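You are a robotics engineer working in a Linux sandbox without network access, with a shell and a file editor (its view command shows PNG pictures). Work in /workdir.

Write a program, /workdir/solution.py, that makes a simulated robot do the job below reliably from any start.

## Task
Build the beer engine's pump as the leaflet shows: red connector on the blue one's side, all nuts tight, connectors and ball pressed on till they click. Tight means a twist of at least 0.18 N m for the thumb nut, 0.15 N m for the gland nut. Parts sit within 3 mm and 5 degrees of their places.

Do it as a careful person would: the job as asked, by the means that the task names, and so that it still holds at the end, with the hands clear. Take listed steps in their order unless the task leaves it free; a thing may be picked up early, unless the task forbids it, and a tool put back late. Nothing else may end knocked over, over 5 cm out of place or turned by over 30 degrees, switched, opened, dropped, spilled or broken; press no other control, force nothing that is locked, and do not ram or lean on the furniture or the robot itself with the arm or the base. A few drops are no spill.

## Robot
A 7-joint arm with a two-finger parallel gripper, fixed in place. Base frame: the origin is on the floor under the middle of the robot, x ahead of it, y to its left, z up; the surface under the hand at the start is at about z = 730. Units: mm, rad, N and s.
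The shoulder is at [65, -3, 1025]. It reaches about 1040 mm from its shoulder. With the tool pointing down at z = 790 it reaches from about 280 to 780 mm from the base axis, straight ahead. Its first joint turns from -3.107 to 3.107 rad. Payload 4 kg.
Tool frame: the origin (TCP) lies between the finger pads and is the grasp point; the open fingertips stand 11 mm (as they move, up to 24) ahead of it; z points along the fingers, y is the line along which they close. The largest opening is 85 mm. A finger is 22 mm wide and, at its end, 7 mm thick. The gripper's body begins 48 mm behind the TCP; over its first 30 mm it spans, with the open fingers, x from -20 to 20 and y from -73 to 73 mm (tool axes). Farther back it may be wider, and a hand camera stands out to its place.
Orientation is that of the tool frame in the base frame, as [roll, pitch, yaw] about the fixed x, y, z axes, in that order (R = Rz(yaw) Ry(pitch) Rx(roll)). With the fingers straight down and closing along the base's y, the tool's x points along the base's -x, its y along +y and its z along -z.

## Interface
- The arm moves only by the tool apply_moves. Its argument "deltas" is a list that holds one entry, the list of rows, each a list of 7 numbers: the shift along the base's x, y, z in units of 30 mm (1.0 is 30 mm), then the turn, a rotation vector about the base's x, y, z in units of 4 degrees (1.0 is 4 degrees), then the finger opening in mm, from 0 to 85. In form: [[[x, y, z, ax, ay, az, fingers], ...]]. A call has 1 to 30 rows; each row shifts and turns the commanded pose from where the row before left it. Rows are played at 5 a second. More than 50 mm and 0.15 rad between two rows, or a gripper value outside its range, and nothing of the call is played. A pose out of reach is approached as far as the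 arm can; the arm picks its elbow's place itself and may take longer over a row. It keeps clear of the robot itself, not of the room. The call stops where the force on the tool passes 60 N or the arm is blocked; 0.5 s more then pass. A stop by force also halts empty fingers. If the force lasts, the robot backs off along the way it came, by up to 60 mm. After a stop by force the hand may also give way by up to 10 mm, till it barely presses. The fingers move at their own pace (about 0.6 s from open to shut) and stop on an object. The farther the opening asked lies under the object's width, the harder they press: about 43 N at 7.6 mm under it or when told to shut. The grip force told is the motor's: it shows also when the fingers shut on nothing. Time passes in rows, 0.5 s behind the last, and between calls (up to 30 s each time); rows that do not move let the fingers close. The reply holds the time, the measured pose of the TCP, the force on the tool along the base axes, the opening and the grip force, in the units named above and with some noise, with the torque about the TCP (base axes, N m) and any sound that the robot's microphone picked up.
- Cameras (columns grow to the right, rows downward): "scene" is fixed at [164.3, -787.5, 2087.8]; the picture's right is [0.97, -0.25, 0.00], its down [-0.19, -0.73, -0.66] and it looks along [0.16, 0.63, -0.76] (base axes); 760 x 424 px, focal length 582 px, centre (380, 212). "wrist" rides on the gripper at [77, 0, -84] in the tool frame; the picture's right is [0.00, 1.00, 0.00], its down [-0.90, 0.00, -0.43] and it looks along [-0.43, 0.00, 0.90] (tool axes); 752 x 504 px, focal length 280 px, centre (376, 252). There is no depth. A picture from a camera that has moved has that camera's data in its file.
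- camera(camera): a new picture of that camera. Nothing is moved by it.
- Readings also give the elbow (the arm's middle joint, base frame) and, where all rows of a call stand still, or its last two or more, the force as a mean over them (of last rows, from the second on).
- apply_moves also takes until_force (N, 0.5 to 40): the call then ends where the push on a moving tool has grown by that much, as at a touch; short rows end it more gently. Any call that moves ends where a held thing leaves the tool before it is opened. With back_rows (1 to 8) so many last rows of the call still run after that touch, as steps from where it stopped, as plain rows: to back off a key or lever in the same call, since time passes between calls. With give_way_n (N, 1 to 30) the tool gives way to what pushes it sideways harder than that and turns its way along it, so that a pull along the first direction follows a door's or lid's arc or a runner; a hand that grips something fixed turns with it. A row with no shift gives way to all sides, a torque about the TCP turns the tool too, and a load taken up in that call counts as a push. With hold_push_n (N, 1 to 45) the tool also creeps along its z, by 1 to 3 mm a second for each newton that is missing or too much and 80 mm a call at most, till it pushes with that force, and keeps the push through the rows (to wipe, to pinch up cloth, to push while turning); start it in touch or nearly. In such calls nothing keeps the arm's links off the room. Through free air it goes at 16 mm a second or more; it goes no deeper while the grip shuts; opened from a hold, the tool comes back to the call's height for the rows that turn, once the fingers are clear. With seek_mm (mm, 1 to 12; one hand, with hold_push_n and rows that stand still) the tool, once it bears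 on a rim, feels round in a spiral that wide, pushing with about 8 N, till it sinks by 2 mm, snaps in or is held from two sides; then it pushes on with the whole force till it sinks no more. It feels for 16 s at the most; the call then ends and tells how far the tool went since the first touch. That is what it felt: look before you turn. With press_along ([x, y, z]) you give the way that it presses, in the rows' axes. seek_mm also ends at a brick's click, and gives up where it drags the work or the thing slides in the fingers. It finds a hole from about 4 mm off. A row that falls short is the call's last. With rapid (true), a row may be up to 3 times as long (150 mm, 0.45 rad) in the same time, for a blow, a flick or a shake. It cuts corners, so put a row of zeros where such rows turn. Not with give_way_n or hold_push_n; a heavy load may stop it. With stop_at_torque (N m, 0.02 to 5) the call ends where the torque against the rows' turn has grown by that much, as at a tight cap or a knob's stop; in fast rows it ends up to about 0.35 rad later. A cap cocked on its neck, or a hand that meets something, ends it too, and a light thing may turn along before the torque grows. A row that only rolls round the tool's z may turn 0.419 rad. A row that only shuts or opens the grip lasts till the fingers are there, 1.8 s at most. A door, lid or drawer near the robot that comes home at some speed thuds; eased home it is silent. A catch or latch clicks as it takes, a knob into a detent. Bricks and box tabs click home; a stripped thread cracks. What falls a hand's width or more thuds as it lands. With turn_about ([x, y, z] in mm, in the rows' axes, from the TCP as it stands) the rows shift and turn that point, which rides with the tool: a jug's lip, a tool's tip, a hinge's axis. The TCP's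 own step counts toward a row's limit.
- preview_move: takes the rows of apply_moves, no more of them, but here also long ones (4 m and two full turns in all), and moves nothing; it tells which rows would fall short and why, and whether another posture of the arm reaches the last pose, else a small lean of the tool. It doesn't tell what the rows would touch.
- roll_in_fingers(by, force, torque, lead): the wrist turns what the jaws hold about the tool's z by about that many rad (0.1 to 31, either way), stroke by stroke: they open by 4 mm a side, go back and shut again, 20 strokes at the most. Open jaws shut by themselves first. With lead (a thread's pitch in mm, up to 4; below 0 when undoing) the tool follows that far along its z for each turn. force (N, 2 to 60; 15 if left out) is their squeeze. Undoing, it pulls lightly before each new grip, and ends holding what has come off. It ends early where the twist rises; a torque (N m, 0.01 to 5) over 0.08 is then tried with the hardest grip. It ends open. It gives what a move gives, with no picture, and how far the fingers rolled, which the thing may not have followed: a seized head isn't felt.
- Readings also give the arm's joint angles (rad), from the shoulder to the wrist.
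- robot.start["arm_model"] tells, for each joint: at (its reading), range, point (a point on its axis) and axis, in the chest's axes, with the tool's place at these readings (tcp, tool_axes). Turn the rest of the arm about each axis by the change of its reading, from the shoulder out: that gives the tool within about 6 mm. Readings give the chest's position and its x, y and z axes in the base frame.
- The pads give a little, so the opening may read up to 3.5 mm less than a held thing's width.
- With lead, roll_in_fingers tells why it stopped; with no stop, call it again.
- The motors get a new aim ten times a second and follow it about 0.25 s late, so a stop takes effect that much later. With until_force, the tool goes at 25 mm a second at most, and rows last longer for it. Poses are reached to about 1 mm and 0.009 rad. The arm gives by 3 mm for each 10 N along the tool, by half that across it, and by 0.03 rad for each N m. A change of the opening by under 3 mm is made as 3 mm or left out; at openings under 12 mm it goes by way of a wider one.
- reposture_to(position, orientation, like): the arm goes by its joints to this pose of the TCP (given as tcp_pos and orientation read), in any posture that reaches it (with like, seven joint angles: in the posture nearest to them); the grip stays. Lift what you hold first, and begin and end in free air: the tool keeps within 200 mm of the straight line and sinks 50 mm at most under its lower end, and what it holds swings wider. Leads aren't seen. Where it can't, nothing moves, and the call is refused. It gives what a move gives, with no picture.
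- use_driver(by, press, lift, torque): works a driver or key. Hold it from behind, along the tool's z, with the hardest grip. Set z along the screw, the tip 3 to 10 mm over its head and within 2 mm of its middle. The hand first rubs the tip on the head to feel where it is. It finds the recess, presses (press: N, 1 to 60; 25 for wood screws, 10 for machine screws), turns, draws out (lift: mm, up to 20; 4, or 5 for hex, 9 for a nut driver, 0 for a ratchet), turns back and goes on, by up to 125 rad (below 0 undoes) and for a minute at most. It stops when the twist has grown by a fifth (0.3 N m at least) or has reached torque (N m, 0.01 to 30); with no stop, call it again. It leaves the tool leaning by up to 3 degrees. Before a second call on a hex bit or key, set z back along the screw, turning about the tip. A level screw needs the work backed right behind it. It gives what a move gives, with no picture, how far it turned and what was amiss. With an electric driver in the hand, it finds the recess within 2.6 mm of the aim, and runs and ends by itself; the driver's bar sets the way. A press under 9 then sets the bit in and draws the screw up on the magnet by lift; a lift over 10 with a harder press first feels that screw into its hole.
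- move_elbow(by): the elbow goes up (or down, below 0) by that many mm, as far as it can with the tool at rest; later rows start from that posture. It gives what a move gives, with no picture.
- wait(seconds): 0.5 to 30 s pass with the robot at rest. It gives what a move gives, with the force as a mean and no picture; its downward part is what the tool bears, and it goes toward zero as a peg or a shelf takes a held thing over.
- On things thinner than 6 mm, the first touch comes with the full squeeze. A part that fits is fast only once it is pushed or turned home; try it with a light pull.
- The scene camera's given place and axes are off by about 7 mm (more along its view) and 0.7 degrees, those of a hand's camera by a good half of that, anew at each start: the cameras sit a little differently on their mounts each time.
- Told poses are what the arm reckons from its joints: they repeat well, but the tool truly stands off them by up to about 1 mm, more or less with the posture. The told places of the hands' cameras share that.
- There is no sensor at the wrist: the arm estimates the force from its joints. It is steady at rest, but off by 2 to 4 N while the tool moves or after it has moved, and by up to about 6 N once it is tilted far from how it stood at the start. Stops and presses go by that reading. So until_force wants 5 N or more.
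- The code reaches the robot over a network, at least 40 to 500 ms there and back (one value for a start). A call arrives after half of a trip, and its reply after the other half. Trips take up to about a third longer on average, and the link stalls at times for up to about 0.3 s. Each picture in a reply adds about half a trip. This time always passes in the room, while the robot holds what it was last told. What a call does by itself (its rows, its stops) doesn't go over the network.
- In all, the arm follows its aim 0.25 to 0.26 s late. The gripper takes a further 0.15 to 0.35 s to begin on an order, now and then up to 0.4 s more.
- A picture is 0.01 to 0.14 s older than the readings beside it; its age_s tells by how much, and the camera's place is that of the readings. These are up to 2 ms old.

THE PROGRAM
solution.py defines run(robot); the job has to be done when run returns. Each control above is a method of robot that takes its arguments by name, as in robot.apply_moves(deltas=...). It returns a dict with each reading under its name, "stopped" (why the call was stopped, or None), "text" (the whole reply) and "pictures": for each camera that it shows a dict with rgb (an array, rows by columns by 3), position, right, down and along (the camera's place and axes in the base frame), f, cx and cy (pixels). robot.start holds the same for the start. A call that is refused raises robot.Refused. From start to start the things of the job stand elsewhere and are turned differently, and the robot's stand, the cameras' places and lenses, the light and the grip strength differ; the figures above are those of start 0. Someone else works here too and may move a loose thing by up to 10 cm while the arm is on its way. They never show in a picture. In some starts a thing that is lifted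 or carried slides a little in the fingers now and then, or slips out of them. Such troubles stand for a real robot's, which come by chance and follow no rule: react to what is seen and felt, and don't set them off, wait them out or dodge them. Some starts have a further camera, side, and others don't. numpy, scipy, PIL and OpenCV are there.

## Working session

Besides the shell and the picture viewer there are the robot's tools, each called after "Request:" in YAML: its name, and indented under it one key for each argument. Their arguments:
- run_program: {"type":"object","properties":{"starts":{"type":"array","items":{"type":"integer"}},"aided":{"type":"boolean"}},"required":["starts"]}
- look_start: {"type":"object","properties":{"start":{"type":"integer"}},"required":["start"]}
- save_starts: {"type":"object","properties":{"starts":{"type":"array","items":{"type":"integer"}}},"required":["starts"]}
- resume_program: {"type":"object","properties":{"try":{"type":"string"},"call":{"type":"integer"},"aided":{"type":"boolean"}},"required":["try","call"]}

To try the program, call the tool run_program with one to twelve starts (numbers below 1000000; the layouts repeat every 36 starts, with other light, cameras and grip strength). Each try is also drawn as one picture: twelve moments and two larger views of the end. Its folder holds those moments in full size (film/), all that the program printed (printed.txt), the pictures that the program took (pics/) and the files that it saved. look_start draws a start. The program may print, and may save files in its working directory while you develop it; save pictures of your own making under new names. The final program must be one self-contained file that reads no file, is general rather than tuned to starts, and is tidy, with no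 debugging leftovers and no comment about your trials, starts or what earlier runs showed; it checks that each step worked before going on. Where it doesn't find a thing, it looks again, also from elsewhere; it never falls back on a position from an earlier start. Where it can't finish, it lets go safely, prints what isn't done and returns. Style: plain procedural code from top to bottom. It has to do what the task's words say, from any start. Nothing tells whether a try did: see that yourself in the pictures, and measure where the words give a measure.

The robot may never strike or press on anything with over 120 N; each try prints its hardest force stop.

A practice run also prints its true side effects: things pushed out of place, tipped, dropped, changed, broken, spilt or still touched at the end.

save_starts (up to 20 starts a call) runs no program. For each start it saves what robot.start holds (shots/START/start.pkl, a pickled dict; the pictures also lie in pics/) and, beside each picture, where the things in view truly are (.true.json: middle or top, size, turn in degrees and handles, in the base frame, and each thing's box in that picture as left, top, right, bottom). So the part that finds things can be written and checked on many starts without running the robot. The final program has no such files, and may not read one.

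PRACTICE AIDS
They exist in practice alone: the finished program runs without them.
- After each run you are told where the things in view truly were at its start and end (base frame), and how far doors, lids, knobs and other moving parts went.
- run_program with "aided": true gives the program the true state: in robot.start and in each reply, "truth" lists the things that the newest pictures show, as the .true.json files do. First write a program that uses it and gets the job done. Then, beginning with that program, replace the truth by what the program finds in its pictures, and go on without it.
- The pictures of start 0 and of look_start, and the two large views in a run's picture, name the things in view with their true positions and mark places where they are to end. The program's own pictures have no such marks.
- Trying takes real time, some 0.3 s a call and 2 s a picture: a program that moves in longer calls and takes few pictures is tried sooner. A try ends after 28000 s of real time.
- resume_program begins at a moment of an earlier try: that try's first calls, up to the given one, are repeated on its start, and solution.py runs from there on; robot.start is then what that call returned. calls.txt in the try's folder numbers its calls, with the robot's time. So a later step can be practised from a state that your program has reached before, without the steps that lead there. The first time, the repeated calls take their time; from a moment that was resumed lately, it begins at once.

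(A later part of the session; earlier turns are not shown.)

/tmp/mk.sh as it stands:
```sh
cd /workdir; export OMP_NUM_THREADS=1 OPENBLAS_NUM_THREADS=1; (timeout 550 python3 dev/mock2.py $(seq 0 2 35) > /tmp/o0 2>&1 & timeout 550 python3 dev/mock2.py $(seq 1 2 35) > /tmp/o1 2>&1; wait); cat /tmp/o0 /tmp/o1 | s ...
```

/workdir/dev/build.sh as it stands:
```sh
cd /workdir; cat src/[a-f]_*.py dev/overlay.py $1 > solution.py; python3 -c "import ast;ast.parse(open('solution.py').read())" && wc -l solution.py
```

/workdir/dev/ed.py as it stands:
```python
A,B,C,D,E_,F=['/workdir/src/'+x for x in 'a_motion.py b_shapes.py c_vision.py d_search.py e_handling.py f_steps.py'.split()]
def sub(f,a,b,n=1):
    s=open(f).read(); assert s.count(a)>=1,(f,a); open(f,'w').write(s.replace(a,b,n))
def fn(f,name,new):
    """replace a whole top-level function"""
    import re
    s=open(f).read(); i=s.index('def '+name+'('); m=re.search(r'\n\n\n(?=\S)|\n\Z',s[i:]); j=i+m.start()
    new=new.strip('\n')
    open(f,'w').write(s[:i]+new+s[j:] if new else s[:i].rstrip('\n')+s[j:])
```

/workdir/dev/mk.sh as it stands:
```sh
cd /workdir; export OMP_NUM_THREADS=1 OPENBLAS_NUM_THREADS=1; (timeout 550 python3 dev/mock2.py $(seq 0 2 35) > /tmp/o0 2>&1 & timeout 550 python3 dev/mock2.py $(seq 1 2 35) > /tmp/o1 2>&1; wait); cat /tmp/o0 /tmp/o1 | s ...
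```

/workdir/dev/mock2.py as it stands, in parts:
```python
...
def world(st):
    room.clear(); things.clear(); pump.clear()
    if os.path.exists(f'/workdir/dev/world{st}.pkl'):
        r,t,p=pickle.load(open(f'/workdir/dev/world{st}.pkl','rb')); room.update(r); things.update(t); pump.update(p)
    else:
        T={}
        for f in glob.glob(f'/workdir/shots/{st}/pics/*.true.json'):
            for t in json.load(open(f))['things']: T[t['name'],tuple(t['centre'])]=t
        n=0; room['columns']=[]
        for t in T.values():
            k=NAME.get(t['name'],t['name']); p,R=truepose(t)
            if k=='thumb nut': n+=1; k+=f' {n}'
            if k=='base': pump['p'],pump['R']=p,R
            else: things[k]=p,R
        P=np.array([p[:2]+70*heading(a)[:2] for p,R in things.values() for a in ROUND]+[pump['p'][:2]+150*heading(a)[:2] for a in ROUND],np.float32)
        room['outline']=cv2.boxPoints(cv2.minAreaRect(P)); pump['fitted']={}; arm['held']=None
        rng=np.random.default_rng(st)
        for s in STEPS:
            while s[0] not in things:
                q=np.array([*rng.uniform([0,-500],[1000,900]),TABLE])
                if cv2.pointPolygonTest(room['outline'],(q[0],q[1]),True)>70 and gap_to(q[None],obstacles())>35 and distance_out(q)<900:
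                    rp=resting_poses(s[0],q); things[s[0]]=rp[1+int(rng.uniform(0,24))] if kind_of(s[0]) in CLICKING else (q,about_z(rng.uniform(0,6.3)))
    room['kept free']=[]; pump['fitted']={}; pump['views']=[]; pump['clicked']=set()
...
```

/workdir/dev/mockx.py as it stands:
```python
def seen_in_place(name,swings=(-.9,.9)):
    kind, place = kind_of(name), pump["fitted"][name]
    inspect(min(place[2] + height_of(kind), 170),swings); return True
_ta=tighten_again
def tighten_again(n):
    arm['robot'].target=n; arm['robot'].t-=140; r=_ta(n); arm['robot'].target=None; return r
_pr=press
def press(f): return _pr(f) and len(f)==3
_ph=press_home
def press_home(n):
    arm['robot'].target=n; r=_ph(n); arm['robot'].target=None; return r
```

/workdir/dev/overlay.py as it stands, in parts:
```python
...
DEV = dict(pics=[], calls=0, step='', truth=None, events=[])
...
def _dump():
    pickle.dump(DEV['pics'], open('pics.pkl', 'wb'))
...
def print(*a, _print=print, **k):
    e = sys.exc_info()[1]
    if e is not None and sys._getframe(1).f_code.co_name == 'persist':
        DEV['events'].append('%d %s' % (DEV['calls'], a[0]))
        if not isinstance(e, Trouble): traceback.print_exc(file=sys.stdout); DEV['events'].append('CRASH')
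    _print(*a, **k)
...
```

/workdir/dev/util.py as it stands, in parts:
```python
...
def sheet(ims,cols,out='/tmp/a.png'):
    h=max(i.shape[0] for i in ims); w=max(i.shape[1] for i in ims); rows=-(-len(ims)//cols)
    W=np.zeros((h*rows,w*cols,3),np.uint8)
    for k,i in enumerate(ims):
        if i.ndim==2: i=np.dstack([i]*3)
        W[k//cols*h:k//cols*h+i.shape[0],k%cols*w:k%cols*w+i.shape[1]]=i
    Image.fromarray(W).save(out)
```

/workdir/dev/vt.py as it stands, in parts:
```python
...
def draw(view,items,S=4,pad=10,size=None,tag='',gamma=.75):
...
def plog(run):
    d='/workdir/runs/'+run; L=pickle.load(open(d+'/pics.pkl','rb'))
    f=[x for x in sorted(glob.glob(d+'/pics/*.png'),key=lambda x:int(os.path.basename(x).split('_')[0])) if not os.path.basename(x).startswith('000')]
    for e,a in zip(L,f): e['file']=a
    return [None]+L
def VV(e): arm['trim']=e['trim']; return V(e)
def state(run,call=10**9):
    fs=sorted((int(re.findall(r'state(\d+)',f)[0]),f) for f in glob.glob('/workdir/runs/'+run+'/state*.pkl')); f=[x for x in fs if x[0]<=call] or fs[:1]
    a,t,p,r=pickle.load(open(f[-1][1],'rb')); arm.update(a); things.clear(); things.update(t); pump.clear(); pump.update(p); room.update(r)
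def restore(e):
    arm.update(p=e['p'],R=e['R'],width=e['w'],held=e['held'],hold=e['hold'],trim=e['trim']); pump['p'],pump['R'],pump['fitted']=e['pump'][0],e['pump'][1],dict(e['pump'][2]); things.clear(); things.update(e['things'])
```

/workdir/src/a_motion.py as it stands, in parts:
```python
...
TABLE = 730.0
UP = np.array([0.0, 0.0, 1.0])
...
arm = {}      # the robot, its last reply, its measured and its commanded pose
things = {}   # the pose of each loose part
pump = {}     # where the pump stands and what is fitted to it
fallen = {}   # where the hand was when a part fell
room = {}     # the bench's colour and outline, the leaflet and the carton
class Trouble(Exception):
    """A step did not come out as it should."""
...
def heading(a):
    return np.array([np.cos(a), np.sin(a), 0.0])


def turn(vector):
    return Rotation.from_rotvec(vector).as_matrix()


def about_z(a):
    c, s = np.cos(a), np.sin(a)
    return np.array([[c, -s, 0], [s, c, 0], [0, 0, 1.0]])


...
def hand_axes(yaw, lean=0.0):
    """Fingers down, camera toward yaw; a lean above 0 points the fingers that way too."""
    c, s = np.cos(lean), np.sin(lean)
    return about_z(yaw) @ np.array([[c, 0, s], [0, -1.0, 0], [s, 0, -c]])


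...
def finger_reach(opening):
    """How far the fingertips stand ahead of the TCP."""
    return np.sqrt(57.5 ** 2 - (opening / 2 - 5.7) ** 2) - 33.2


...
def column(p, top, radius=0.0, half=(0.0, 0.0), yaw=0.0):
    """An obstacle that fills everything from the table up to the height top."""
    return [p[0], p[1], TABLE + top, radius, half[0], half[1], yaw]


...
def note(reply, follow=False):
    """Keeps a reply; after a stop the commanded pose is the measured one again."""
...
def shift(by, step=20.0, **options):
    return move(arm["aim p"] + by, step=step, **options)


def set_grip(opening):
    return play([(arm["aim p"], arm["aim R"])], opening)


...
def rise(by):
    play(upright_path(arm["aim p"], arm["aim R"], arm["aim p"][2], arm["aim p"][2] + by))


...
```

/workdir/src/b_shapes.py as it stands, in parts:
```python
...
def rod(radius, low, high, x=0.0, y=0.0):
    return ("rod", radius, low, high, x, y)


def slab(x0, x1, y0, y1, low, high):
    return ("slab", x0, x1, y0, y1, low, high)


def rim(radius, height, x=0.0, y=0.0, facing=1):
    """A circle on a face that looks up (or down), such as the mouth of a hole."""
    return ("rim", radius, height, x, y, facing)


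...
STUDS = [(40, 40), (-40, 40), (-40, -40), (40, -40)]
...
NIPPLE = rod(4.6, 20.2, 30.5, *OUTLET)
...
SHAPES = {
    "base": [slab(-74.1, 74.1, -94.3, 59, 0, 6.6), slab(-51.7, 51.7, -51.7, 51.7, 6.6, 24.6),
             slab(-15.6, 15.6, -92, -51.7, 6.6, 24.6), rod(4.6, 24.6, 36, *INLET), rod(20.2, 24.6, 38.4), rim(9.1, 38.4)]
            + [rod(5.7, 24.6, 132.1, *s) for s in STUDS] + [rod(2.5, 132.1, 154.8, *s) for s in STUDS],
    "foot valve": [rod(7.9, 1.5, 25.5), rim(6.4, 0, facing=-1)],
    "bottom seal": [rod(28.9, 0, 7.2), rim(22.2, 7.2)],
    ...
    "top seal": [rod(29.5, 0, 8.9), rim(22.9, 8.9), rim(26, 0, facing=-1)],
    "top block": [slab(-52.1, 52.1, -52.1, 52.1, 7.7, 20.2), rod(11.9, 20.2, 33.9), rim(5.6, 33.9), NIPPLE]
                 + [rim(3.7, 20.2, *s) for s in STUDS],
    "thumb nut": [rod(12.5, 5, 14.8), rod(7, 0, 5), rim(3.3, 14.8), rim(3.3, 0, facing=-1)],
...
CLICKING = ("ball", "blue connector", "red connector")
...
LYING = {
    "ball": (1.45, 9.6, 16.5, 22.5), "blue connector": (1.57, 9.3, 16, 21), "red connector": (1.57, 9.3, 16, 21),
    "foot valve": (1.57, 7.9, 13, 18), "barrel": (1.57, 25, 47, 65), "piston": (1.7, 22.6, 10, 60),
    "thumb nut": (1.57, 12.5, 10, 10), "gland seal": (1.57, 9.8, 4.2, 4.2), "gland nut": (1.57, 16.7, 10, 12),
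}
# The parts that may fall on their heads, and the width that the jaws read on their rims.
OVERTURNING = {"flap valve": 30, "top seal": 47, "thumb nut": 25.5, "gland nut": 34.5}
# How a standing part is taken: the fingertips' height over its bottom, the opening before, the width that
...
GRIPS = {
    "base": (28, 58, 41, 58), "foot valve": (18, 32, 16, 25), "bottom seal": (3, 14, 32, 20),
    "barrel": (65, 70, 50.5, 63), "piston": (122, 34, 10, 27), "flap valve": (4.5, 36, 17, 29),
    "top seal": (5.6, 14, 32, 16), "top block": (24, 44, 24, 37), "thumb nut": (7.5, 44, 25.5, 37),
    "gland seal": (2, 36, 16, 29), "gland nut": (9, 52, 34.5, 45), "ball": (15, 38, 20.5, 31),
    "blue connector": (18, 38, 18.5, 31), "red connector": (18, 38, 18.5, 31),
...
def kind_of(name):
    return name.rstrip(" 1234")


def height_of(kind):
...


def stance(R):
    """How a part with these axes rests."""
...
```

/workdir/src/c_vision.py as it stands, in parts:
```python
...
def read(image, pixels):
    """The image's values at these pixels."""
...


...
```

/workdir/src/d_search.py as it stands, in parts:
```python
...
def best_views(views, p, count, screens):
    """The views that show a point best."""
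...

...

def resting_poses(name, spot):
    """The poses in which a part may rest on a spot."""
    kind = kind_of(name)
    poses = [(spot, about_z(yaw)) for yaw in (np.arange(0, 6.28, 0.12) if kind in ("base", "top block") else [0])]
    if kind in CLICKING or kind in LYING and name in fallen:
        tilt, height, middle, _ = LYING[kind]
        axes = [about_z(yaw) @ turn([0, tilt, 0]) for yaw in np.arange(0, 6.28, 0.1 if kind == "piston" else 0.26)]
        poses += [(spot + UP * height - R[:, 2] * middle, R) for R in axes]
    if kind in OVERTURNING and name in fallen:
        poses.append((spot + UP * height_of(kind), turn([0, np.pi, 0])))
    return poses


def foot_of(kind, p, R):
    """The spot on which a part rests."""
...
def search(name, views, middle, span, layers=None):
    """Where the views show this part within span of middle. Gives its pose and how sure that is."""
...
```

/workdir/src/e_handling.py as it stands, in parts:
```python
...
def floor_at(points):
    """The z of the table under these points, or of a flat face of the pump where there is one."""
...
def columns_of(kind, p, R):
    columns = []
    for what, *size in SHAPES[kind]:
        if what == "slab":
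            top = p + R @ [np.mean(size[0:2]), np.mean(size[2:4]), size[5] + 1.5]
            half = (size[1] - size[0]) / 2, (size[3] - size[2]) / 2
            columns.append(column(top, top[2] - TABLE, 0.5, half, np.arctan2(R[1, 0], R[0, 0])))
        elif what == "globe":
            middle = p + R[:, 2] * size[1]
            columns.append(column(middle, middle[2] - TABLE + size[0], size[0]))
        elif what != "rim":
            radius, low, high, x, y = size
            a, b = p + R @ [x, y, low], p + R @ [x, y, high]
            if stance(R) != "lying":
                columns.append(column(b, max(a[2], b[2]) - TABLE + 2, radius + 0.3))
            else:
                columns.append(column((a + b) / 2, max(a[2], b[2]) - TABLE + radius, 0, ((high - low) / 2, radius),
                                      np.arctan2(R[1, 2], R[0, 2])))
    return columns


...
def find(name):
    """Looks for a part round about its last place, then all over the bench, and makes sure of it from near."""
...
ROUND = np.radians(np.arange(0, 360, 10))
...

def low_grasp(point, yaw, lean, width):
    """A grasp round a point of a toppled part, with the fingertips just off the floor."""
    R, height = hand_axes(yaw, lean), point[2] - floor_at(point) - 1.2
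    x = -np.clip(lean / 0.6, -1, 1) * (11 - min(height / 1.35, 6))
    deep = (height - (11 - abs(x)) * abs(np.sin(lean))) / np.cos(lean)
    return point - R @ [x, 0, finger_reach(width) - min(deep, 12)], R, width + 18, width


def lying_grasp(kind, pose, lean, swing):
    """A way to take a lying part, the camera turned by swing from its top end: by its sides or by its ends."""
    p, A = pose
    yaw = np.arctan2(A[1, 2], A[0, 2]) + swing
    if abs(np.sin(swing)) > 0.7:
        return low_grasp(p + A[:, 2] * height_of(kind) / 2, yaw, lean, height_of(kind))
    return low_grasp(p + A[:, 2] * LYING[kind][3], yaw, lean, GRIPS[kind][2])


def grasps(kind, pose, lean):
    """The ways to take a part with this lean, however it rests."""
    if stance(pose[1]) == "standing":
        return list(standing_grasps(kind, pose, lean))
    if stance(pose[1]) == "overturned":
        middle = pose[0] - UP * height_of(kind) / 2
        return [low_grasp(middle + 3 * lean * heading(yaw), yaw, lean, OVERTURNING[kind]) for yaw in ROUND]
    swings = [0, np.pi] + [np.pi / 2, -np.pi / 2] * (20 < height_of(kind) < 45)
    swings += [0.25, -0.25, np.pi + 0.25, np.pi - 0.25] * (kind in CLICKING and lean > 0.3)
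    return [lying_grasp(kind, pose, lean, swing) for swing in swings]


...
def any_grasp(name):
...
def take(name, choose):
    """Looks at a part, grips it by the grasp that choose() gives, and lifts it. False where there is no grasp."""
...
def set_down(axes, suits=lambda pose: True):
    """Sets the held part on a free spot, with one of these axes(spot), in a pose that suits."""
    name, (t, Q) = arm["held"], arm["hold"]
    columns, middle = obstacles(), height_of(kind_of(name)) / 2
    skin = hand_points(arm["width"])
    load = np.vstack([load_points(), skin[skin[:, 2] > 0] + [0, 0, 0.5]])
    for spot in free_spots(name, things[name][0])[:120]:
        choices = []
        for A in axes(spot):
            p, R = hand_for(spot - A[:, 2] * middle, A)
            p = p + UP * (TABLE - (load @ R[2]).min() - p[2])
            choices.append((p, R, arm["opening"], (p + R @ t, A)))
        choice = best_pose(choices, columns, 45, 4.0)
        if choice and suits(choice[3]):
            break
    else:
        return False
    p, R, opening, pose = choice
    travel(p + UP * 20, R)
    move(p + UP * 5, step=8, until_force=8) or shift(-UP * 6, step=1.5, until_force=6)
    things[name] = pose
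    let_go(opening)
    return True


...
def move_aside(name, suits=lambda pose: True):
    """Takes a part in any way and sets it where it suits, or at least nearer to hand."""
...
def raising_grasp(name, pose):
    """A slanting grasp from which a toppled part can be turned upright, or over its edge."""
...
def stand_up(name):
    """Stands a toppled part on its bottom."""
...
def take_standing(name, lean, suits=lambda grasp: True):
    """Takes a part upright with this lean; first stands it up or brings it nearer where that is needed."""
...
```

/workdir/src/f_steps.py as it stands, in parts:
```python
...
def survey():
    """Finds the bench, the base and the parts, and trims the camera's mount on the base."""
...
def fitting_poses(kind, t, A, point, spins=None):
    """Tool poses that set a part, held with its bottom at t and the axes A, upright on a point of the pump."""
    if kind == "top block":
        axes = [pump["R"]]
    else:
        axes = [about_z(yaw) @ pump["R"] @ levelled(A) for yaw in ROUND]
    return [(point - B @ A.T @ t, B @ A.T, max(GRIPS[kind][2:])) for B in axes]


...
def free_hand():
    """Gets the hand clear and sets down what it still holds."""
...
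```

```bash
cd /workdir; cat > /tmp/e1.py <<'EOF'
exec(open('/workdir/dev/ed.py').read())
sub(B,'''    "top block": [slab(-52.1, 52.1, -52.1, 52.1, 7.7, 20.2), rod(11.9, 20.2, 33.9), rim(5.6, 33.9), NIPPLE]
                 + [rim(3.7, 20.2, *s) for s in STUDS],''','''    "top block": [slab(-52.1, 52.1, -52.1, 52.1, 7.7, 20.2), rod(11.9, 20.2, 33.9), rim(5.6, 33.9), NIPPLE,
                  rod(18.6, 0, 7.7), rim(5.5, 0, facing=-1), rim(7.8, 0, facing=-1)]
                 + [rim(3.7, 20.2, *s) for s in STUDS] + [rim(3.7, 7.7, *s, -1) for s in STUDS],''')
sub(B,'''# The parts that may fall on their heads, and the width that the jaws read on their rims.
OVERTURNING = {"flap valve": 30, "top seal": 47, "thumb nut": 25.5, "gland nut": 34.5}''','''# The parts that may fall on their heads: the width that the jaws then read on them, and how deep the fingers can go.
OVERTURNING = {"flap valve": (30, 10.6), "top seal": (47, 8.9), "top block": (37.5, 7.7), "thumb nut": (25.5, 14.8),
               "gland nut": (34.5, 20.2)}''')
fn(D,'resting_poses','''
def resting_poses(name, spot):
    """The poses in which a part may rest on a spot."""
    kind = kind_of(name)
    turned = [about_z(yaw) for yaw in (np.arange(0, 6.28, 0.12) if kind in ("base", "top block") else [0])]
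    poses = [(spot, R) for R in turned]
    if kind in CLICKING or kind in LYING and name in fallen:
        tilt, height, middle, _ = LYING[kind]
        axes = [about_z(yaw) @ turn([0, tilt, 0]) for yaw in np.arange(0, 6.28, 0.1 if kind == "piston" else 0.26)]
        poses += [(spot + UP * height - R[:, 2] * middle, R) for R in axes]
    if kind in OVERTURNING and name in fallen:
        poses += [(spot + UP * height_of(kind), R @ turn([0, np.pi, 0])) for R in turned[:14]]
    return poses
''')
sub(D,'''    if kind == "top block":
        R = max(''','''    if kind == "top block" and stance(R) == "standing":
        R = max(''')
sub(E_,'''            top = p + R @ [np.mean(size[0:2]), np.mean(size[2:4]), size[5] + 1.5]
            half = (size[1] - size[0]) / 2, (size[3] - size[2]) / 2
            columns.append(column(top, top[2] - TABLE, 0.5, half, np.arctan2(R[1, 0], R[0, 0])))''','''            middle, half = p + R @ np.add(size[1::2], size[0::2]) / 2, np.subtract(size[1::2], size[0::2]) / 2
            columns.append(column(middle, middle[2] - TABLE + half[2] + 1.5, 0.5, half, np.arctan2(R[1, 0], R[0, 0])))''')
fn(E_,'low_grasp','''
def low_grasp(point, room_under, yaw, lean, width):
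    """A grasp round a point of a toppled part, with the fingertips as deep as the room under it allows."""
    R, height = hand_axes(yaw, lean), room_under - 1.2
    x = -np.clip(lean / 0.6, -1, 1) * (11 - min(height / 1.35, 6))
    deep = (height - (11 - abs(x)) * abs(np.sin(lean))) / np.cos(lean)
    return point - R @ [x, 0, finger_reach(width) - min(deep, 12)], R, width + 18, width
''')
fn(E_,'lying_grasp','''
def lying_grasp(kind, pose, lean, swing):
    """A way to take a lying part, the camera turned by swing from its top end: by its sides or by its ends."""
    p, A = pose
    along, width = (height_of(kind) / 2, height_of(kind)) if abs(np.sin(swing)) > 0.7 else (LYING[kind][3], GRIPS[kind][2])
    point = p + A[:, 2] * along
    return low_grasp(point, point[2] - floor_at(point), np.arctan2(A[1, 2], A[0, 2]) + swing, lean, width)
''')
sub(E_,'''        middle = pose[0] - UP * height_of(kind) / 2
        return [low_grasp(middle + 3 * lean * heading(yaw), yaw, lean, OVERTURNING[kind]) for yaw in ROUND]''','''        width, deep = OVERTURNING[kind]
        return [low_grasp(pose[0] - UP * deep / 2 + 3 * lean * heading(yaw), deep / 2, yaw, lean, width) for yaw in ROUND]''')
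sub(E_,'''    things[name] = pose
    let_go(opening)
    return True''','''    things[name] = pose
    let_go(opening, back=75 * (name == "top block" and stance(pose[1]) == "lying"))
    return True''')
fn(E_,'let_go','''
def let_go(opening, by=40, back=0):
    """Opens the fingers and lifts them; from under a part that leans on them they first draw back."""
    arm["held"] = None
    set_grip(opening)
    if back:
        shift(-arm["R"][:, 2] * back, until_force=12)
    rise(by)
''')
EOF
python3 /tmp/e1.py; grep -n "OVERTURNING" src/*.py dev/mock2.py dev/mockx.py; cat dev/t21.py; cat dev/vt.py; ls runs/026_start184 | head; ls runs/026_start184/pics | wc -l
```

```text
src/b_shapes.py:77:OVERTURNING = {"flap valve": (30, 10.6), "top seal": (47, 8.9), "top block": (37.5, 7.7), "thumb nut": (25.5, 14.8),
src/d_search.py:79:    if kind in OVERTURNING and name in fallen:
src/e_handling.py:193:        width, deep = OVERTURNING[kind]
from vt import *
ims=[]
for a in sys.argv[1:]:
    run,ii,name=a.split(':'); name=name.replace('_',' '); L=plog(run); state(run)
    for i in ii.split(','):
        e=L[int(i)]; restore(e); v=VV(e)
        ims.append(draw(v,[(SHAPES[kind_of(name)],*things[name])],size=300,pad=30,tag=run[9:]+':'+i))
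sheet(ims,4)
import sys,os,json,glob,pickle,time,re; sys.path.insert(0,'/workdir/dev')
import numpy as np,cv2
from util import load,sheet
for f in sorted(glob.glob('/workdir/src/[a-f]_*.py')): exec(compile(open(f).read(),f,'exec'),globals())
np.set_printoptions(precision=2,suppress=True,linewidth=170)
arm['trim']=np.zeros(6); arm['failed poses']=[]
NAME={'pump base':'base','pump barrel':'barrel','rod ball':'ball','inlet connector':'blue connector','outlet connector':'red connector'}
def runlog(d):
    L=json.load(open(d+'/log.json'))['log']; f=[x for x in sorted(glob.glob(d+'/pics/*.png'),key=lambda x:int(os.path.basename(x).split('_')[0])) if not os.path.basename(x).startswith('000')]
    f=f[-len(L):]; return [dict(file=a,tag=l[0],cam=l[1],p=np.array(l[2]),R=Rotation.from_euler('xyz',l[3]).as_matrix(),w=l[4],truth=l[6] if len(l)>6 else None) for a,l in zip(f,L)]
def V(e): return make_view(load(e['file']),e['p'],e['R'],e['w'])
def truepose(t):
    n=NAME.get(t['name'],t['name']); y=np.radians(t['yaw']); c=np.array(t['centre'])
    if n=='base': return np.array([*c[:2],730])+about_z(y)@[0,18.5,0],about_z(y)
    if t['tilt']>60:
        R=about_z(y)@turn([np.radians(t['tilt']),0,0]); return c-R[:,2]*t['size'][2]/2,R
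    return np.array([*c[:2],(t['foot_top_z'][0]+t['foot_top_z'][1]-t['size'][2])/2]),about_z(y)
def alltruth(L):
    T={}
    for e in L:
        for t in e['truth'] or []: T.setdefault((NAME.get(t['name'],t['name']),tuple(t['centre']) if t['name']=='thumb nut' else 0),t)
    return [(k[0],t) for k,t in T.items()]
def draw(view,items,S=4,pad=10,size=None,tag='',gamma=.75):
    P=[];
    for shape,p,R in items:
        pts,_=edges_in(view,shape,p,R,gap=2.5); P.append(project(view,pts@R.T+p))
    A=np.vstack(P)
    if len(A)==0: A=np.array([[376,252.]])
    lo=np.maximum(A.min(0)-pad,0).astype(int); hi=np.minimum(A.max(0)+pad,[752,504]).astype(int)
    if size: S=size/(hi-lo).max()
    im=(255*(view['rgb'][lo[1]:hi[1],lo[0]:hi[0]]/255)**gamma).clip(0,255).astype(np.uint8); im=cv2.resize(im,None,fx=S,fy=S,interpolation=cv2.INTER_CUBIC)
    for u in (A-lo+.5)*S-.5: cv2.circle(im,(int(u[0]*16),int(u[1]*16)),8,(255,0,255),-1,cv2.LINE_AA,4)
    cv2.putText(im,tag,(2,11),0,.4,(255,255,0)); return im
def plog(run):
    d='/workdir/runs/'+run; L=pickle.load(open(d+'/pics.pkl','rb'))
    f=[x for x in sorted(glob.glob(d+'/pics/*.png'),key=lambda x:int(os.path.basename(x).split('_')[0])) if not os.path.basename(x).startswith('000')]
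    for e,a in zip(L,f): e['file']=a
    return [None]+L
def VV(e): arm['trim']=e['trim']; return V(e)
def state(run,call=10**9):
    fs=sorted((int(re.findall(r'state(\d+)',f)[0]),f) for f in glob.glob('/workdir/runs/'+run+'/state*.pkl')); f=[x for x in fs if x[0]<=call] or fs[:1]
    a,t,p,r=pickle.load(open(f[-1][1],'rb')); arm.update(a); things.clear(); things.update(t); pump.clear(); pump.update(p); room.update(r)
def restore(e):
    arm.update(p=e['p'],R=e['R'],width=e['w'],held=e['held'],hold=e['hold'],trim=e['trim']); pump['p'],pump['R'],pump['fitted']=e['pump'][0],e['pump'][1],dict(e['pump'][2]); things.clear(); things.update(e['things'])
calls.txt
film
film.png
out.txt
pics
pics.pkl
printed.txt
solution.py
state102.pkl
state134.pkl
894
```

```bash
cd /workdir/dev; grep -n "search top block\|pic .*find\|top block:" ../runs/026_start184/out.txt | cut -c1-150 | head -40
```

```text
44:    > search top block [773.06 266.93 730.  ] [0. 0. 1.] 0.79
514:top block: it does not go on
519:top block: it slipped out of the fingers
523:  387 pic 82 find/look_round/look_from/look
525:  389 pic 83 find/look_round/look_from/look
527:  391 pic 84 find/look_round/look_from/look
529:  393 pic 85 find/look_round/look_from/look
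530:    > search top block [613.17 229.27 730.  ] [0. 0. 1.] 0.45
532:  395 pic 86 find/look_round/look_from/look
534:  397 pic 87 find/look_round/look_from/look
536:  399 pic 88 find/look_round/look_from/look
537:    > search top block [632.24 259.87 730.  ] [0. 0. 1.] 0.18
539:  401 pic 89 find/look_round/look_from/look
541:  403 pic 90 find/look_round/look_from/look
543:  405 pic 91 find/look_round/look_from/look
545:  407 pic 92 find/look_round/look_from/look
546:    > search top block [613.17 229.28 730.  ] [0. 0. 1.] 0.45
549:  410 pic 93 find/look_round/look_from/look
551:  412 pic 94 find/look_round/look_from/look
553:  414 pic 95 find/look_round/look_from/look
554:    > search top block [628.7  253.84 730.  ] [0. 0. 1.] 0.18
556:  416 pic 96 find/sweep/look_from/look
558:  418 pic 97 find/sweep/look_from/look
560:  420 pic 98 find/sweep/look_from/look
562:  422 pic 99 find/sweep/look_from/look
564:  424 pic 100 find/sweep/look_from/look
566:  426 pic 101 find/sweep/look_from/look
568:  428 pic 102 find/sweep/look_from/look
570:  430 pic 103 find/sweep/look_from/look
572:  432 pic 104 find/sweep/look_from/look
574:  434 pic 105 find/sweep/look_from/look
576:  436 pic 106 find/sweep/look_from/look
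577:    > search top block [613.17 229.27 730.  ] [0. 0. 1.] 0.45
580:  439 pic 107 find/look_round/look_from/look
582:  441 pic 108 find/look_round/look_from/look
585:  444 pic 109 find/look_round/look_from/look
586:    > search top block [620.46 244.28 730.  ] [0. 0. 1.] 0.17
587:top block: it is not to be found
590:  447 pic 110 find/look_round/look_from/look
592:  449 pic 111 find/look_round/look_from/look
```

```bash
cd /workdir/dev; cat > t31.py <<'EOF'
from vt import *
run='026_start184'; L=plog(run); state(run,387); fallen.update(room.pop('fallen',{}))
restore(L[82]); arm['held']=None; things.pop('top block',None); fallen['top block']=np.array([613.,229,730])
ims=[]
for idx,span in (((82,83,84,85),220),((86,87,88),170),(range(96,107),700)):
    vs=[VV(L[i]) for i in idx]; t=time.time()
    p,R,s=search('top block',vs,[613,229] if span<700 else [520,200],span); print(p,R[:,2],np.arctan2(R[1,0],R[0,0]),s,time.time()-t)
    ims.append(draw(best_views(vs,p,1,[])[0],[(SHAPES['top block'],p,R)],size=400,pad=30))
things['top block']=p,R
for lean in (1.05,):
    g=raising_grasp('top block',(p,R)); print(g)
print(any_grasp('top block'))
sheet(ims,3)
EOF
python3 t31.py
```

```text
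[611.81 228.79 763.9 ] [ 0.  0. -1.] -2.1100835453391555 0.7931934 1.2703492641448975
[612.22 228.33 763.9 ] [ 0.  0. -1.] -2.1101257656726427 0.8096069 1.4526011943817139
[611.75 229.05 763.9 ] [ 0.  0. -1.] -2.1097224655510236 0.68646526 1.9306509494781494
(array([601.9 , 225.47, 778.29]), array([[ 0.47,  0.34,  0.82],
       [ 0.17, -0.94,  0.3 ],
       [ 0.87,  0.  , -0.5 ]]), 55.5, 37.5)
(array([611.75, 229.05, 780.2 ]), array([[ 0.94,  0.34,  0.  ],
       [ 0.34, -0.94,  0.  ],
       [ 0.  ,  0.  , -1.  ]]), 55.5, 37.5)
```

View /tmp/a.png

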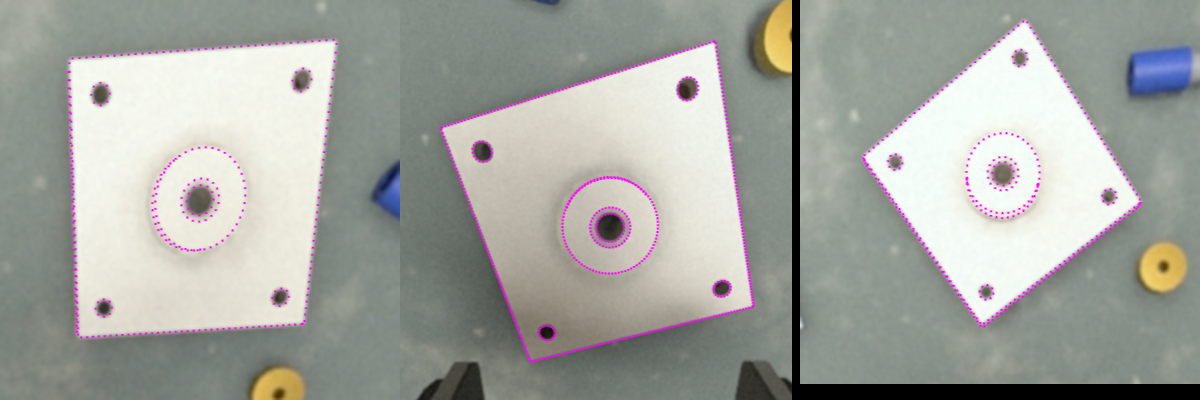

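```bash
cd /workdir; cat > dev/x6.py <<'EOF'
import os
def _run(robot):
    arm.update({"robot": robot, "held": None, "grip": 85.0, "trim": np.zeros(6), "failed poses": []}); pump.update({"fitted": {}, "clicked": set()}); room.update({"columns": [], "kept free": []})
    note(robot.start, True); survey(); DEV['step'] = 'x'
    pickle.dump(({k: v for k, v in arm.items() if k not in ('robot', 'reply') and not isinstance(k, tuple)}, things, {k: v for k, v in pump.items() if k != 'views'}, room), open('state0.pkl', 'wb'))
    N = {'barrel': 'pump barrel', 'ball': 'rod ball', 'blue connector': 'inlet connector', 'red connector': 'outlet connector'}
    print(os.getcwd()); m = re.findall(r'start(\d+)', os.getcwd()); k = int(m[0]) % 4 if m else int(pump['p'][0]) % 4
    for name in (('top block', 'thumb nut 1', 'barrel', 'flap valve', 'gland nut'), ('piston', 'top seal', 'thumb nut 2', 'top block', 'gland seal'),
                 ('gland nut', 'flap valve', 'barrel', 'thumb nut 3', 'foot valve'), ('top block', 'piston', 'thumb nut 4', 'top seal', 'barrel'))[k]:
        DEV['step'] = 'topple ' + name; c0 = DEV['calls']; print('==', name); kd = kind_of(name)
        try:
            if name == 'top seal':
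                find(name); move_aside(name); find(name)
                things[name] = things[name][0] + UP * 8.9, turn([0, np.pi, 0]); keep = things[name]
                if not take(name, lambda: raising_grasp(name, things[name])): raise Trouble('no grasp')
            else: take_standing(name, 1.05 if kd in OVERTURNING else 0.9)
            raised = hand_axes(0, -0.9 if kd in OVERTURNING else -0.66) @ arm['hold'][1]
            if not set_down(lambda spot: [about_z(yaw) @ raised for yaw in ROUND]): raise Trouble('no room')
            fallen[name] = things.pop(name)[0] * [1, 1, 0] + UP * TABLE
            def tr():
                c = [t for t in DEV['truth'] if t['name'] == N.get(kd, kd)]
                if not c: return '?'
                t = min(c, key=lambda t: np.linalg.norm(t['centre'] - things[name][0])); return '%d/%s' % (t['tilt'], stance(things[name][1])[0])
            DEV['step'] = 'raise ' + name; print('== raise', name); c0 = DEV['calls']
            find(name); s = tr(); stand_up(name)
            DEV['events'].append('%s %s>%s %d' % (name[:7], s, tr(), DEV['calls'] - c0))
        except Exception as e:
            traceback.print_exc(file=sys.stdout); DEV['events'].append('%s: %s' % (DEV['step'], e))
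            try: free_hand()
            except Exception: arm['held'] = None; set_grip(85); rise(40)
        _dump()
    DEV['events'][:] = [e for e in DEV['events'] if 'thud' not in e]
EOF
bash dev/build.sh dev/x6.py; bash dev/mk.sh
```

```text
1802 solution.py
gland seal: let_go() got an unexpected keyword argument back
gland seal: let_go() got an unexpected keyword argument back
gland seal: let_go() got an unexpected keyword argument back
gland seal: let_go() got an unexpected keyword argument back
gland seal: let_go() got an unexpected keyword argument back
gland seal: let_go() got an unexpected keyword argument back
freeing the hand: let_go() got an unexpected keyword argument back
freeing the hand: let_go() got an unexpected keyword argument back
freeing the hand: let_go() got an unexpected keyword argument back
freeing the hand: let_go() got an unexpected keyword argument back
freeing the hand: let_go() got an unexpected keyword argument back
freeing the hand: let_go() got an unexpected keyword argument back
Not done: gland seal, gland nut, blue, red, ball
0 robot 1063 s, pics 77, calls 262, cpu 9, fitted 11 extra: {}
barrel: let_go() got an unexpected keyword argument back
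barrel: let_go() got an unexpected keyword argument back
barrel: let_go() got an unexpected keyword argument back
barrel: let_go() got an unexpected keyword argument back
barrel: let_go() got an unexpected keyword argument back
barrel: let_go() got an unexpected keyword argument back
freeing the hand: let_go() got an unexpected keyword argument back
freeing the hand: let_go() got an unexpected keyword argument back
freeing the hand: let_go() got an unexpected keyword argument back
freeing the hand: let_go() got an unexpected keyword argument back
freeing the hand: let_go() got an unexpected keyword argument back
freeing the hand: let_go() got an unexpected keyword argument back
Not done: barrel, piston, flap valve, top seal, top block, tn 1, tn 2, tn 3, tn 4, gland seal, gland nut, blue, red, ball
2 robot 167 s, pics 21, calls 105, cpu 9, fitted 2 extra: {base: 0}
drawing the base nearer: let_go() got an unexpected keyword argument back
drawing the base nearer: let_go() got an unexpected keyword argument back
drawing the base nearer: let_go() got an unexpected keyword argument back
drawing the base nearer: let_go() got an unexpected keyword argument back
drawing the base nearer: let_go() got an unexpected keyword argument back
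drawing the base nearer: let_go() got an unexpected keyword argument back
top block: let_go() got an unexpected keyword argument back
top block: let_go() got an unexpected keyword argument back
top block: let_go() got an unexpected keyword argument back
top block: let_go() got an unexpected keyword argument back
top block: let_go() got an unexpected keyword argument back
top block: let_go() got an unexpected keyword argument back
freeing the hand: let_go() got an unexpected keyword argument back
freeing the hand: let_go() got an unexpected keyword argument back
freeing the hand: let_go() got an unexpected keyword argument back
freeing the hand: let_go() got an unexpected keyword argument back
freeing the hand: let_go() got an unexpected keyword argument back
freeing the hand: let_go() got an unexpected keyword argument back
Not done: top block, tn 1, tn 2, tn 3, tn 4, gland seal, gland nut, blue, red, ball
4 robot 311 s, pics 46, calls 191, cpu 15, fitted 6 extra: {}
tn 2: let_go() got an unexpected keyword argument back
tn 2: let_go() got an unexpected keyword argument back
tn 2: let_go() got an unexpected keyword argument back
tn 2: let_go() got an unexpected keyword argument back
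tn 2: let_go() got an unexpected keyword argument back
tn 2: let_go() got an unexpected keyword argument back
freeing the hand: let_go() got an unexpected keyword argument back
freeing the hand: let_go() got an unexpected keyword argument back
freeing the hand: let_go() got an unexpected keyword argument back
freeing the hand: let_go() got an unexpected keyword argument back
freeing the hand: let_go() got an unexpected keyword argument back
freeing the hand: let_go() got an unexpected keyword argument back
0
```

```bash
cd /workdir; grep -n "let_go" dev/mock2.py dev/mockx.py
```

```text
dev/mock2.py:74:_let=let_go
dev/mock2.py:75:def let_go(*a): _let(*a); arm['robot'].block=0; arm['robot'].target=None; arm['robot'].fitting=False
```

```bash
cd /workdir; sed -i '75s/def let_go(\*a): _let(\*a)/def let_go(*a,**k): _let(*a,**k)/' dev/mock2.py; bash dev/mk.sh 20
```

```text
    blue [do_step, do_step, press_home, press_home, travel]   !gap -0.9 z 188.4
    blue [do_step, do_step, put_on, take_to_fit, take_standing, stand_up, take, take, travel]   !flip [ 0.97  0.53  0.    2.4   1.51  0.89 -2.87] [ 0.9   0.59  0.    2.4  -1.52 -0.88  0.2 ]
    ball [do_step, do_step, put_on, take_to_fit, take_standing, stand_up, set_down]   !gap 5.0 z -0.1
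    blue [do_step, do_step, press_home, press_home, travel]   !gap -0.9 z 188.4
    ball [do_step, do_step, put_on, take_to_fit, take_standing, stand_up, set_down]   !gap 5.0 z -0.1
    blue [do_step, do_step, press_home, press_home, travel]   !gap -0.9 z 188.4
    blue [do_step, do_step, press_home, press_home, travel]   !gap -0.9 z 188.4
     [survey]   !flip [-0.27  0.4   0.    1.25 -0.    1.49 -2.99] [-0.24  0.38  0.    1.27 -0.    1.49  3.13]
    blue [do_step, do_step, put_on, feel_in, feel_in, lower]   !flip [-0.06  0.46  0.    2.37  1.29  0.03  1.76] [-0.06  0.47  0.    2.38 -1.43 -0.03 -1.81]
     [survey]   !flip [-0.1   0.24  0.    1.3  -0.    1.59 -3.05] [-0.07  0.24  0.    1.32 -0.    1.59  3.08]
    blue [do_step, do_step, press_home, press_home, travel]   !gap -0.9 z 188.4
    ball [do_step, do_step, put_on, take_to_fit, take_standing, stand_up, set_down]   !gap 5.0 z -0.1
    blue [do_step, do_step, put_on, feel_in, feel_in, lower]   !flip [ 0.74  0.42  0.    2.42 -1.43  0.06 -1.52] [ 0.74  0.43  0.    2.42  1.53 -0.06  1.81]
    blue [do_step, do_step, press_home, press_home, travel]   !gap -0.9 z 188.4
    ball [do_step, do_step, put_on, take_to_fit, take_standing, stand_up, set_down]   !gap 5.0 z -0.1
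    blue [do_step, do_step, press_home, press_home, travel]   !gap -0.9 z 188.4
    ball [do_step, do_step, put_on, take_to_fit, take_standing, stand_up, set_down]   !gap 5.0 z -0.1
    blue [do_step, do_step, press_home, press_home, travel]   !gap -0.9 z 188.4
     [survey]   !flip [-0.15  0.22  0.    1.3   0.    1.62 -2.99] [-0.12  0.22  0.    1.32  0.    1.61  3.14]
    red [do_step, do_step, put_on, take_to_fit, take_standing, stand_up, take, take, travel]   !flip [-1.31  0.55  0.    2.19 -1.49  0.86  2.61] [-1.26  0.64  0.    2.19  1.52 -0.84 -0.4 ]
36
```

Request:
run_program:
  starts: [900,901,910,915]
  aided: true

```text
start 900: the program ran to its end; ended at 600 s after 284 calls; force stops 0; side effects: none; picture: runs/027_start900/film.png
truly, at the start (base frame, mm): pump base middle [454.0, 313.0, 808.0], turned -45.0 degrees; foot valve middle [163.0, 487.0, 743.0], turned 89.0 degrees; bottom seal middle [322.0, 201.0, 734.0], turned 8.0 degrees; pump barrel middle [240.0, 554.0, 777.0], turned -149.0 degrees; piston middle [326.0, 431.0, 810.0], turned 6.0 degrees; flap valve middle [7.0, 503.0, 736.0], turned -142.0 degrees; top seal middle [233.0, 381.0, 734.0], turned -171.0 degrees; top block middle [661.0, 226.0, 747.0], turned -14.0 degrees; gland seal middle [827.0, 154.0, 734.0], turned -123.0 degrees; thumb nut middle [374.0, 118.0, 737.0], turned 51.0 degrees; thumb nut middle [538.0, 190.0, 737.0], turned 18.0 degrees; thumb nut middle [634.0, 41.0, 737.0], turned -98.0 degrees; thumb nut middle [541.0, 59.0, 737.0], turned 58.0 degrees; gland nut middle [565.0, -24.0, 741.0], turned -83.0 degrees; rod ball middle [590.0, 108.0, 739.0], turned -22.0 degrees; inlet connector middle [470.0, 67.0, 739.0], turned 133.0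 degrees
truly, at the end (base frame, mm): pump base middle [454.0, 313.0, 808.0], turned -45.0 degrees; foot valve middle [163.0, 487.0, 743.0], turned 89.0 degrees; bottom seal middle [322.0, 201.0, 734.0], turned 8.0 degrees; pump barrel middle [239.0, 572.0, 777.0], turned -126.0 degrees; piston middle [326.0, 431.0, 810.0], turned 6.0 degrees; flap valve middle [117.0, 659.0, 736.0], turned -173.0 degrees; top seal middle [233.0, 381.0, 734.0], turned -171.0 degrees; top block middle [651.0, 235.0, 747.0], turned 110.0 degrees; gland seal middle [827.0, 154.0, 734.0], turned -123.0 degrees; thumb nut middle [374.0, 118.0, 737.0], turned 51.0 degrees; thumb nut middle [538.0, 190.0, 737.0], turned 18.0 degrees; thumb nut middle [634.0, 41.0, 737.0], turned -98.0 degrees; thumb nut middle [543.0, 59.0, 737.0], turned 57.0 degrees; gland nut middle [565.0, -24.0, 741.0], turned -83.0 degrees; rod ball middle [590.0, 108.0, 739.0], turned -22.0 degrees; inlet connector middle [470.0, 67.0, 739.0], turned 133.0 degrees
0 fitted; top blo 180/o>0/s 63; topple thumb nut 1@133 stopped in row 5: the held thing left the tool; the commande; topple thumb nut 1: it slipped out of the fingers; barrel 90/l>0/s 97; topple flap valve: no room; topple gland nut: the hand did not reach its place

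start 901: the program ran to its end; ended at 908 s after 460 calls; force stops 0; side effects: none; picture: runs/027_start901/film.png
truly, at the start (base frame, mm): pump base middle [343.0, 310.0, 808.0], turned 136.0 degrees; foot valve middle [425.0, 386.0, 743.0], turned -149.0 degrees; bottom seal middle [37.0, 542.0, 734.0], turned 17.0 degrees; pump barrel middle [191.0, 566.0, 777.0], turned 42.0 degrees; piston middle [91.0, 616.0, 810.0], turned 85.0 degrees; flap valve middle [112.0, 421.0, 736.0], turned -109.0 degrees; top seal middle [443.0, 457.0, 734.0], turned 31.0 degrees; top block middle [678.0, 299.0, 747.0], turned -36.0 degrees; gland seal middle [330.0, 523.0, 734.0], turned -104.0 degrees; thumb nut middle [539.0, 47.0, 737.0], turned -151.0 degrees; thumb nut middle [787.0, 148.0, 737.0], turned 140.0 degrees; thumb nut middle [527.0, 232.0, 737.0], turned -133.0 degrees; thumb nut middle [478.0, 88.0, 737.0], turned 137.0 degrees; gland nut middle [201.0, 375.0, 741.0], turned 65.0 degrees; rod ball middle [563.0, -20.0, 739.0], turned -102.0 degrees; inlet connector middle [578.0, 382.0, 739.0], turned -118.0 degrees
truly, at the end (base frame, mm): pump base middle [343.0, 310.0, 808.0], turned 136.0 degrees; foot valve middle [425.0, 386.0, 743.0], turned -149.0 degrees; bottom seal middle [37.0, 542.0, 734.0], turned 17.0 degrees; pump barrel middle [191.0, 566.0, 777.0], turned 42.0 degrees; piston middle [687.0, -14.0, 810.0], turned -9.0 degrees; top seal middle [478.0, 486.0, 734.0], turned 31.0 degrees; top block middle [654.0, 242.0, 747.0], turned -161.0 degrees; gland seal middle [327.0, 514.0, 734.0], turned -105.0 degrees; thumb nut middle [631.0, -107.0, 737.0], turned -133.0 degrees; thumb nut middle [787.0, 148.0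, 737.0], turned 140.0 degrees; thumb nut middle [527.0, 232.0, 737.0], turned -133.0 degrees; thumb nut middle [478.0, 88.0, 737.0], turned 137.0 degrees; gland nut middle [201.0, 375.0, 741.0], turned 65.0 degrees; rod ball middle [563.0, -20.0, 739.0], turned -102.0 degrees; inlet connector middle [578.0, 382.0, 739.0], turned -118.0 degrees; outlet connector middle [657.0, 111.0, 739.0], turned -176.0 degrees
0 fitted; topple piston: the arm did not get to a pose; topple top seal: it does not show on the fingers; topple thumb nut 2: no room; raise top block: it could not be gripped; gland s 90/l>0/s 49

start 910: the program ran to its end; ended at 276 s after 177 calls; force stops 0; side effects: none; picture: runs/027_start910/film.png
truly, at the start (base frame, mm): pump base middle [508.0, -57.0, 808.0], turned 19.0 degrees; foot valve middle [374.0, -81.0, 743.0], turned -80.0 degrees; bottom seal middle [352.0, 119.0, 734.0], turned 53.0 degrees; pump barrel middle [431.0, 270.0, 777.0], turned 2.0 degrees; piston middle [534.0, 397.0, 810.0], turned 127.0 degrees; flap valve middle [447.0, 136.0, 736.0], turned 30.0 degrees; top seal middle [405.0, 407.0, 734.0], turned -157.0 degrees; top block middle [557.0, -278.0, 747.0], turned 128.0 degrees; gland seal middle [534.0, 82.0, 734.0], turned -26.0 degrees; thumb nut middle [322.0, 19.0, 737.0], turned -14.0 degrees; thumb nut middle [312.0, -106.0, 737.0], turned 93.0 degrees; thumb nut middle [436.0, -263.0, 737.0], turned -78.0 degrees; thumb nut middle [566.0, -462.0, 737.0], turned 19.0 degrees; gland nut middle [309.0, -188.0, 741.0], turned -92.0 degrees; rod ball middle [627.0, -417.0, 739.0], turned 158.0 degrees; inlet connector middle [390.0, -369.0, 739.0], turned 44.0 degrees
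truly, at the end (base frame, mm): pump base middle [508.0, -57.0, 808.0], turned 19.0 degrees; foot valve middle [381.0, 484.0, 738.0], turned 23.0 degrees; bottom seal middle [352.0, 119.0, 734.0], turned 53.0 degrees; pump barrel middle [428.0, 278.0, 777.0], turned 2.0 degrees; piston middle [534.0, 397.0, 810.0], turned 127.0 degrees; flap valve middle [462.0, 124.0, 736.0], turned 30.0 degrees; top seal middle [405.0, 408.0, 734.0], turned -157.0 degrees; top block middle [557.0, -278.0, 747.0], turned 128.0 degrees; gland seal middle [534.0, 82.0, 734.0], turned -26.0 degrees; thumb nut middle [322.0, 19.0, 737.0], turned -14.0 degrees; thumb nut middle [404.0, 484.0, 737.0], turned -58.0 degrees; thumb nut middle [436.0, -263.0, 737.0], turned -78.0 degrees; thumb nut middle [566.0, -462.0, 737.0], turned 19.0 degrees; gland nut middle [553.0, 173.0, 741.0], turned -31.0 degrees; rod ball middle [627.0, -417.0, 739.0], turned 158.0 degrees; inlet connector middle [390.0, -369.0, 739.0], turned 44.0 degrees
0 fitted; topple gland nut: no room; topple flap valve: no room; topple barrel: the arm did not get to a pose; topple thumb nut 3: the arm did not get to a pose; topple foot valve: the arm did not get to a pose

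start 915: the program ran to its end; ended at 628 s after 345 calls; force stops 0; side effects: none; picture: runs/027_start915/film.png
truly, at the start (base frame, mm): pump base middle [508.0, 51.0, 808.0], turned 97.0 degrees; foot valve middle [370.0, 248.0, 743.0], turned 11.0 degrees; bottom seal middle [375.0, 389.0, 734.0], turned -70.0 degrees; pump barrel middle [597.0, 354.0, 777.0], turned 40.0 degrees; piston middle [516.0, 381.0, 810.0], turned -62.0 degrees; flap valve middle [459.0, 286.0, 736.0], turned -172.0 degrees; top seal middle [797.0, 314.0, 734.0], turned 65.0 degrees; top block middle [625.0, -230.0, 747.0], turned -178.0 degrees; gland seal middle [457.0, -246.0, 734.0], turned 65.0 degrees; thumb nut middle [411.0, 220.0, 737.0], turned -77.0 degrees; thumb nut middle [567.0, -433.0, 737.0], turned 179.0 degrees; thumb nut middle [409.0, -93.0, 737.0], turned -38.0 degrees; thumb nut middle [677.0, -400.0, 737.0], turned -15.0 degrees; gland nut middle [510.0, -518.0, 741.0], turned -82.0 degrees; rod ball middle [390.0, -464.0, 739.0], turned -164.0 degrees; inlet connector middle [461.0, -148.0, 739.0], turned 132.0 degrees
truly, at the end (base frame, mm): pump base middle [508.0, 51.0, 808.0], turned 97.0 degrees; foot valve middle [370.0, 248.0, 743.0], turned 11.0 degrees; bottom seal middle [375.0, 389.0, 734.0], turned -70.0 degrees; pump barrel middle [515.0, 284.0, 777.0], turned 41.0 degrees; piston middle [488.0, 467.0, 810.0], turned -51.0 degrees; flap valve middle [459.0, 286.0, 736.0], turned -172.0 degrees; top seal middle [627.0, 195.0, 734.0], turned 67.0 degrees; top block middle [567.0, -199.0, 747.0], turned 89.0 degrees; gland seal middle [457.0, -246.0, 734.0], turned 65.0 degrees; thumb nut middle [411.0,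 220.0, 737.0], turned -77.0 degrees; thumb nut middle [567.0, -433.0, 737.0], turned 179.0 degrees; thumb nut middle [409.0, -93.0, 737.0], turned -38.0 degrees; thumb nut middle [624.0, -345.0, 737.0], turned -15.0 degrees; gland nut middle [510.0, -518.0, 741.0], turned -82.0 degrees; rod ball middle [390.0, -464.0, 739.0], turned -164.0 degrees; inlet connector middle [461.0, -148.0, 739.0], turned 132.0 degrees
0 fitted; top blo 180/o>0/s 50; piston 97/l>0/s 48; topple thumb nut 4: no room; topple top seal: it does not show on the fingers; barrel 90/l>0/s 48
```

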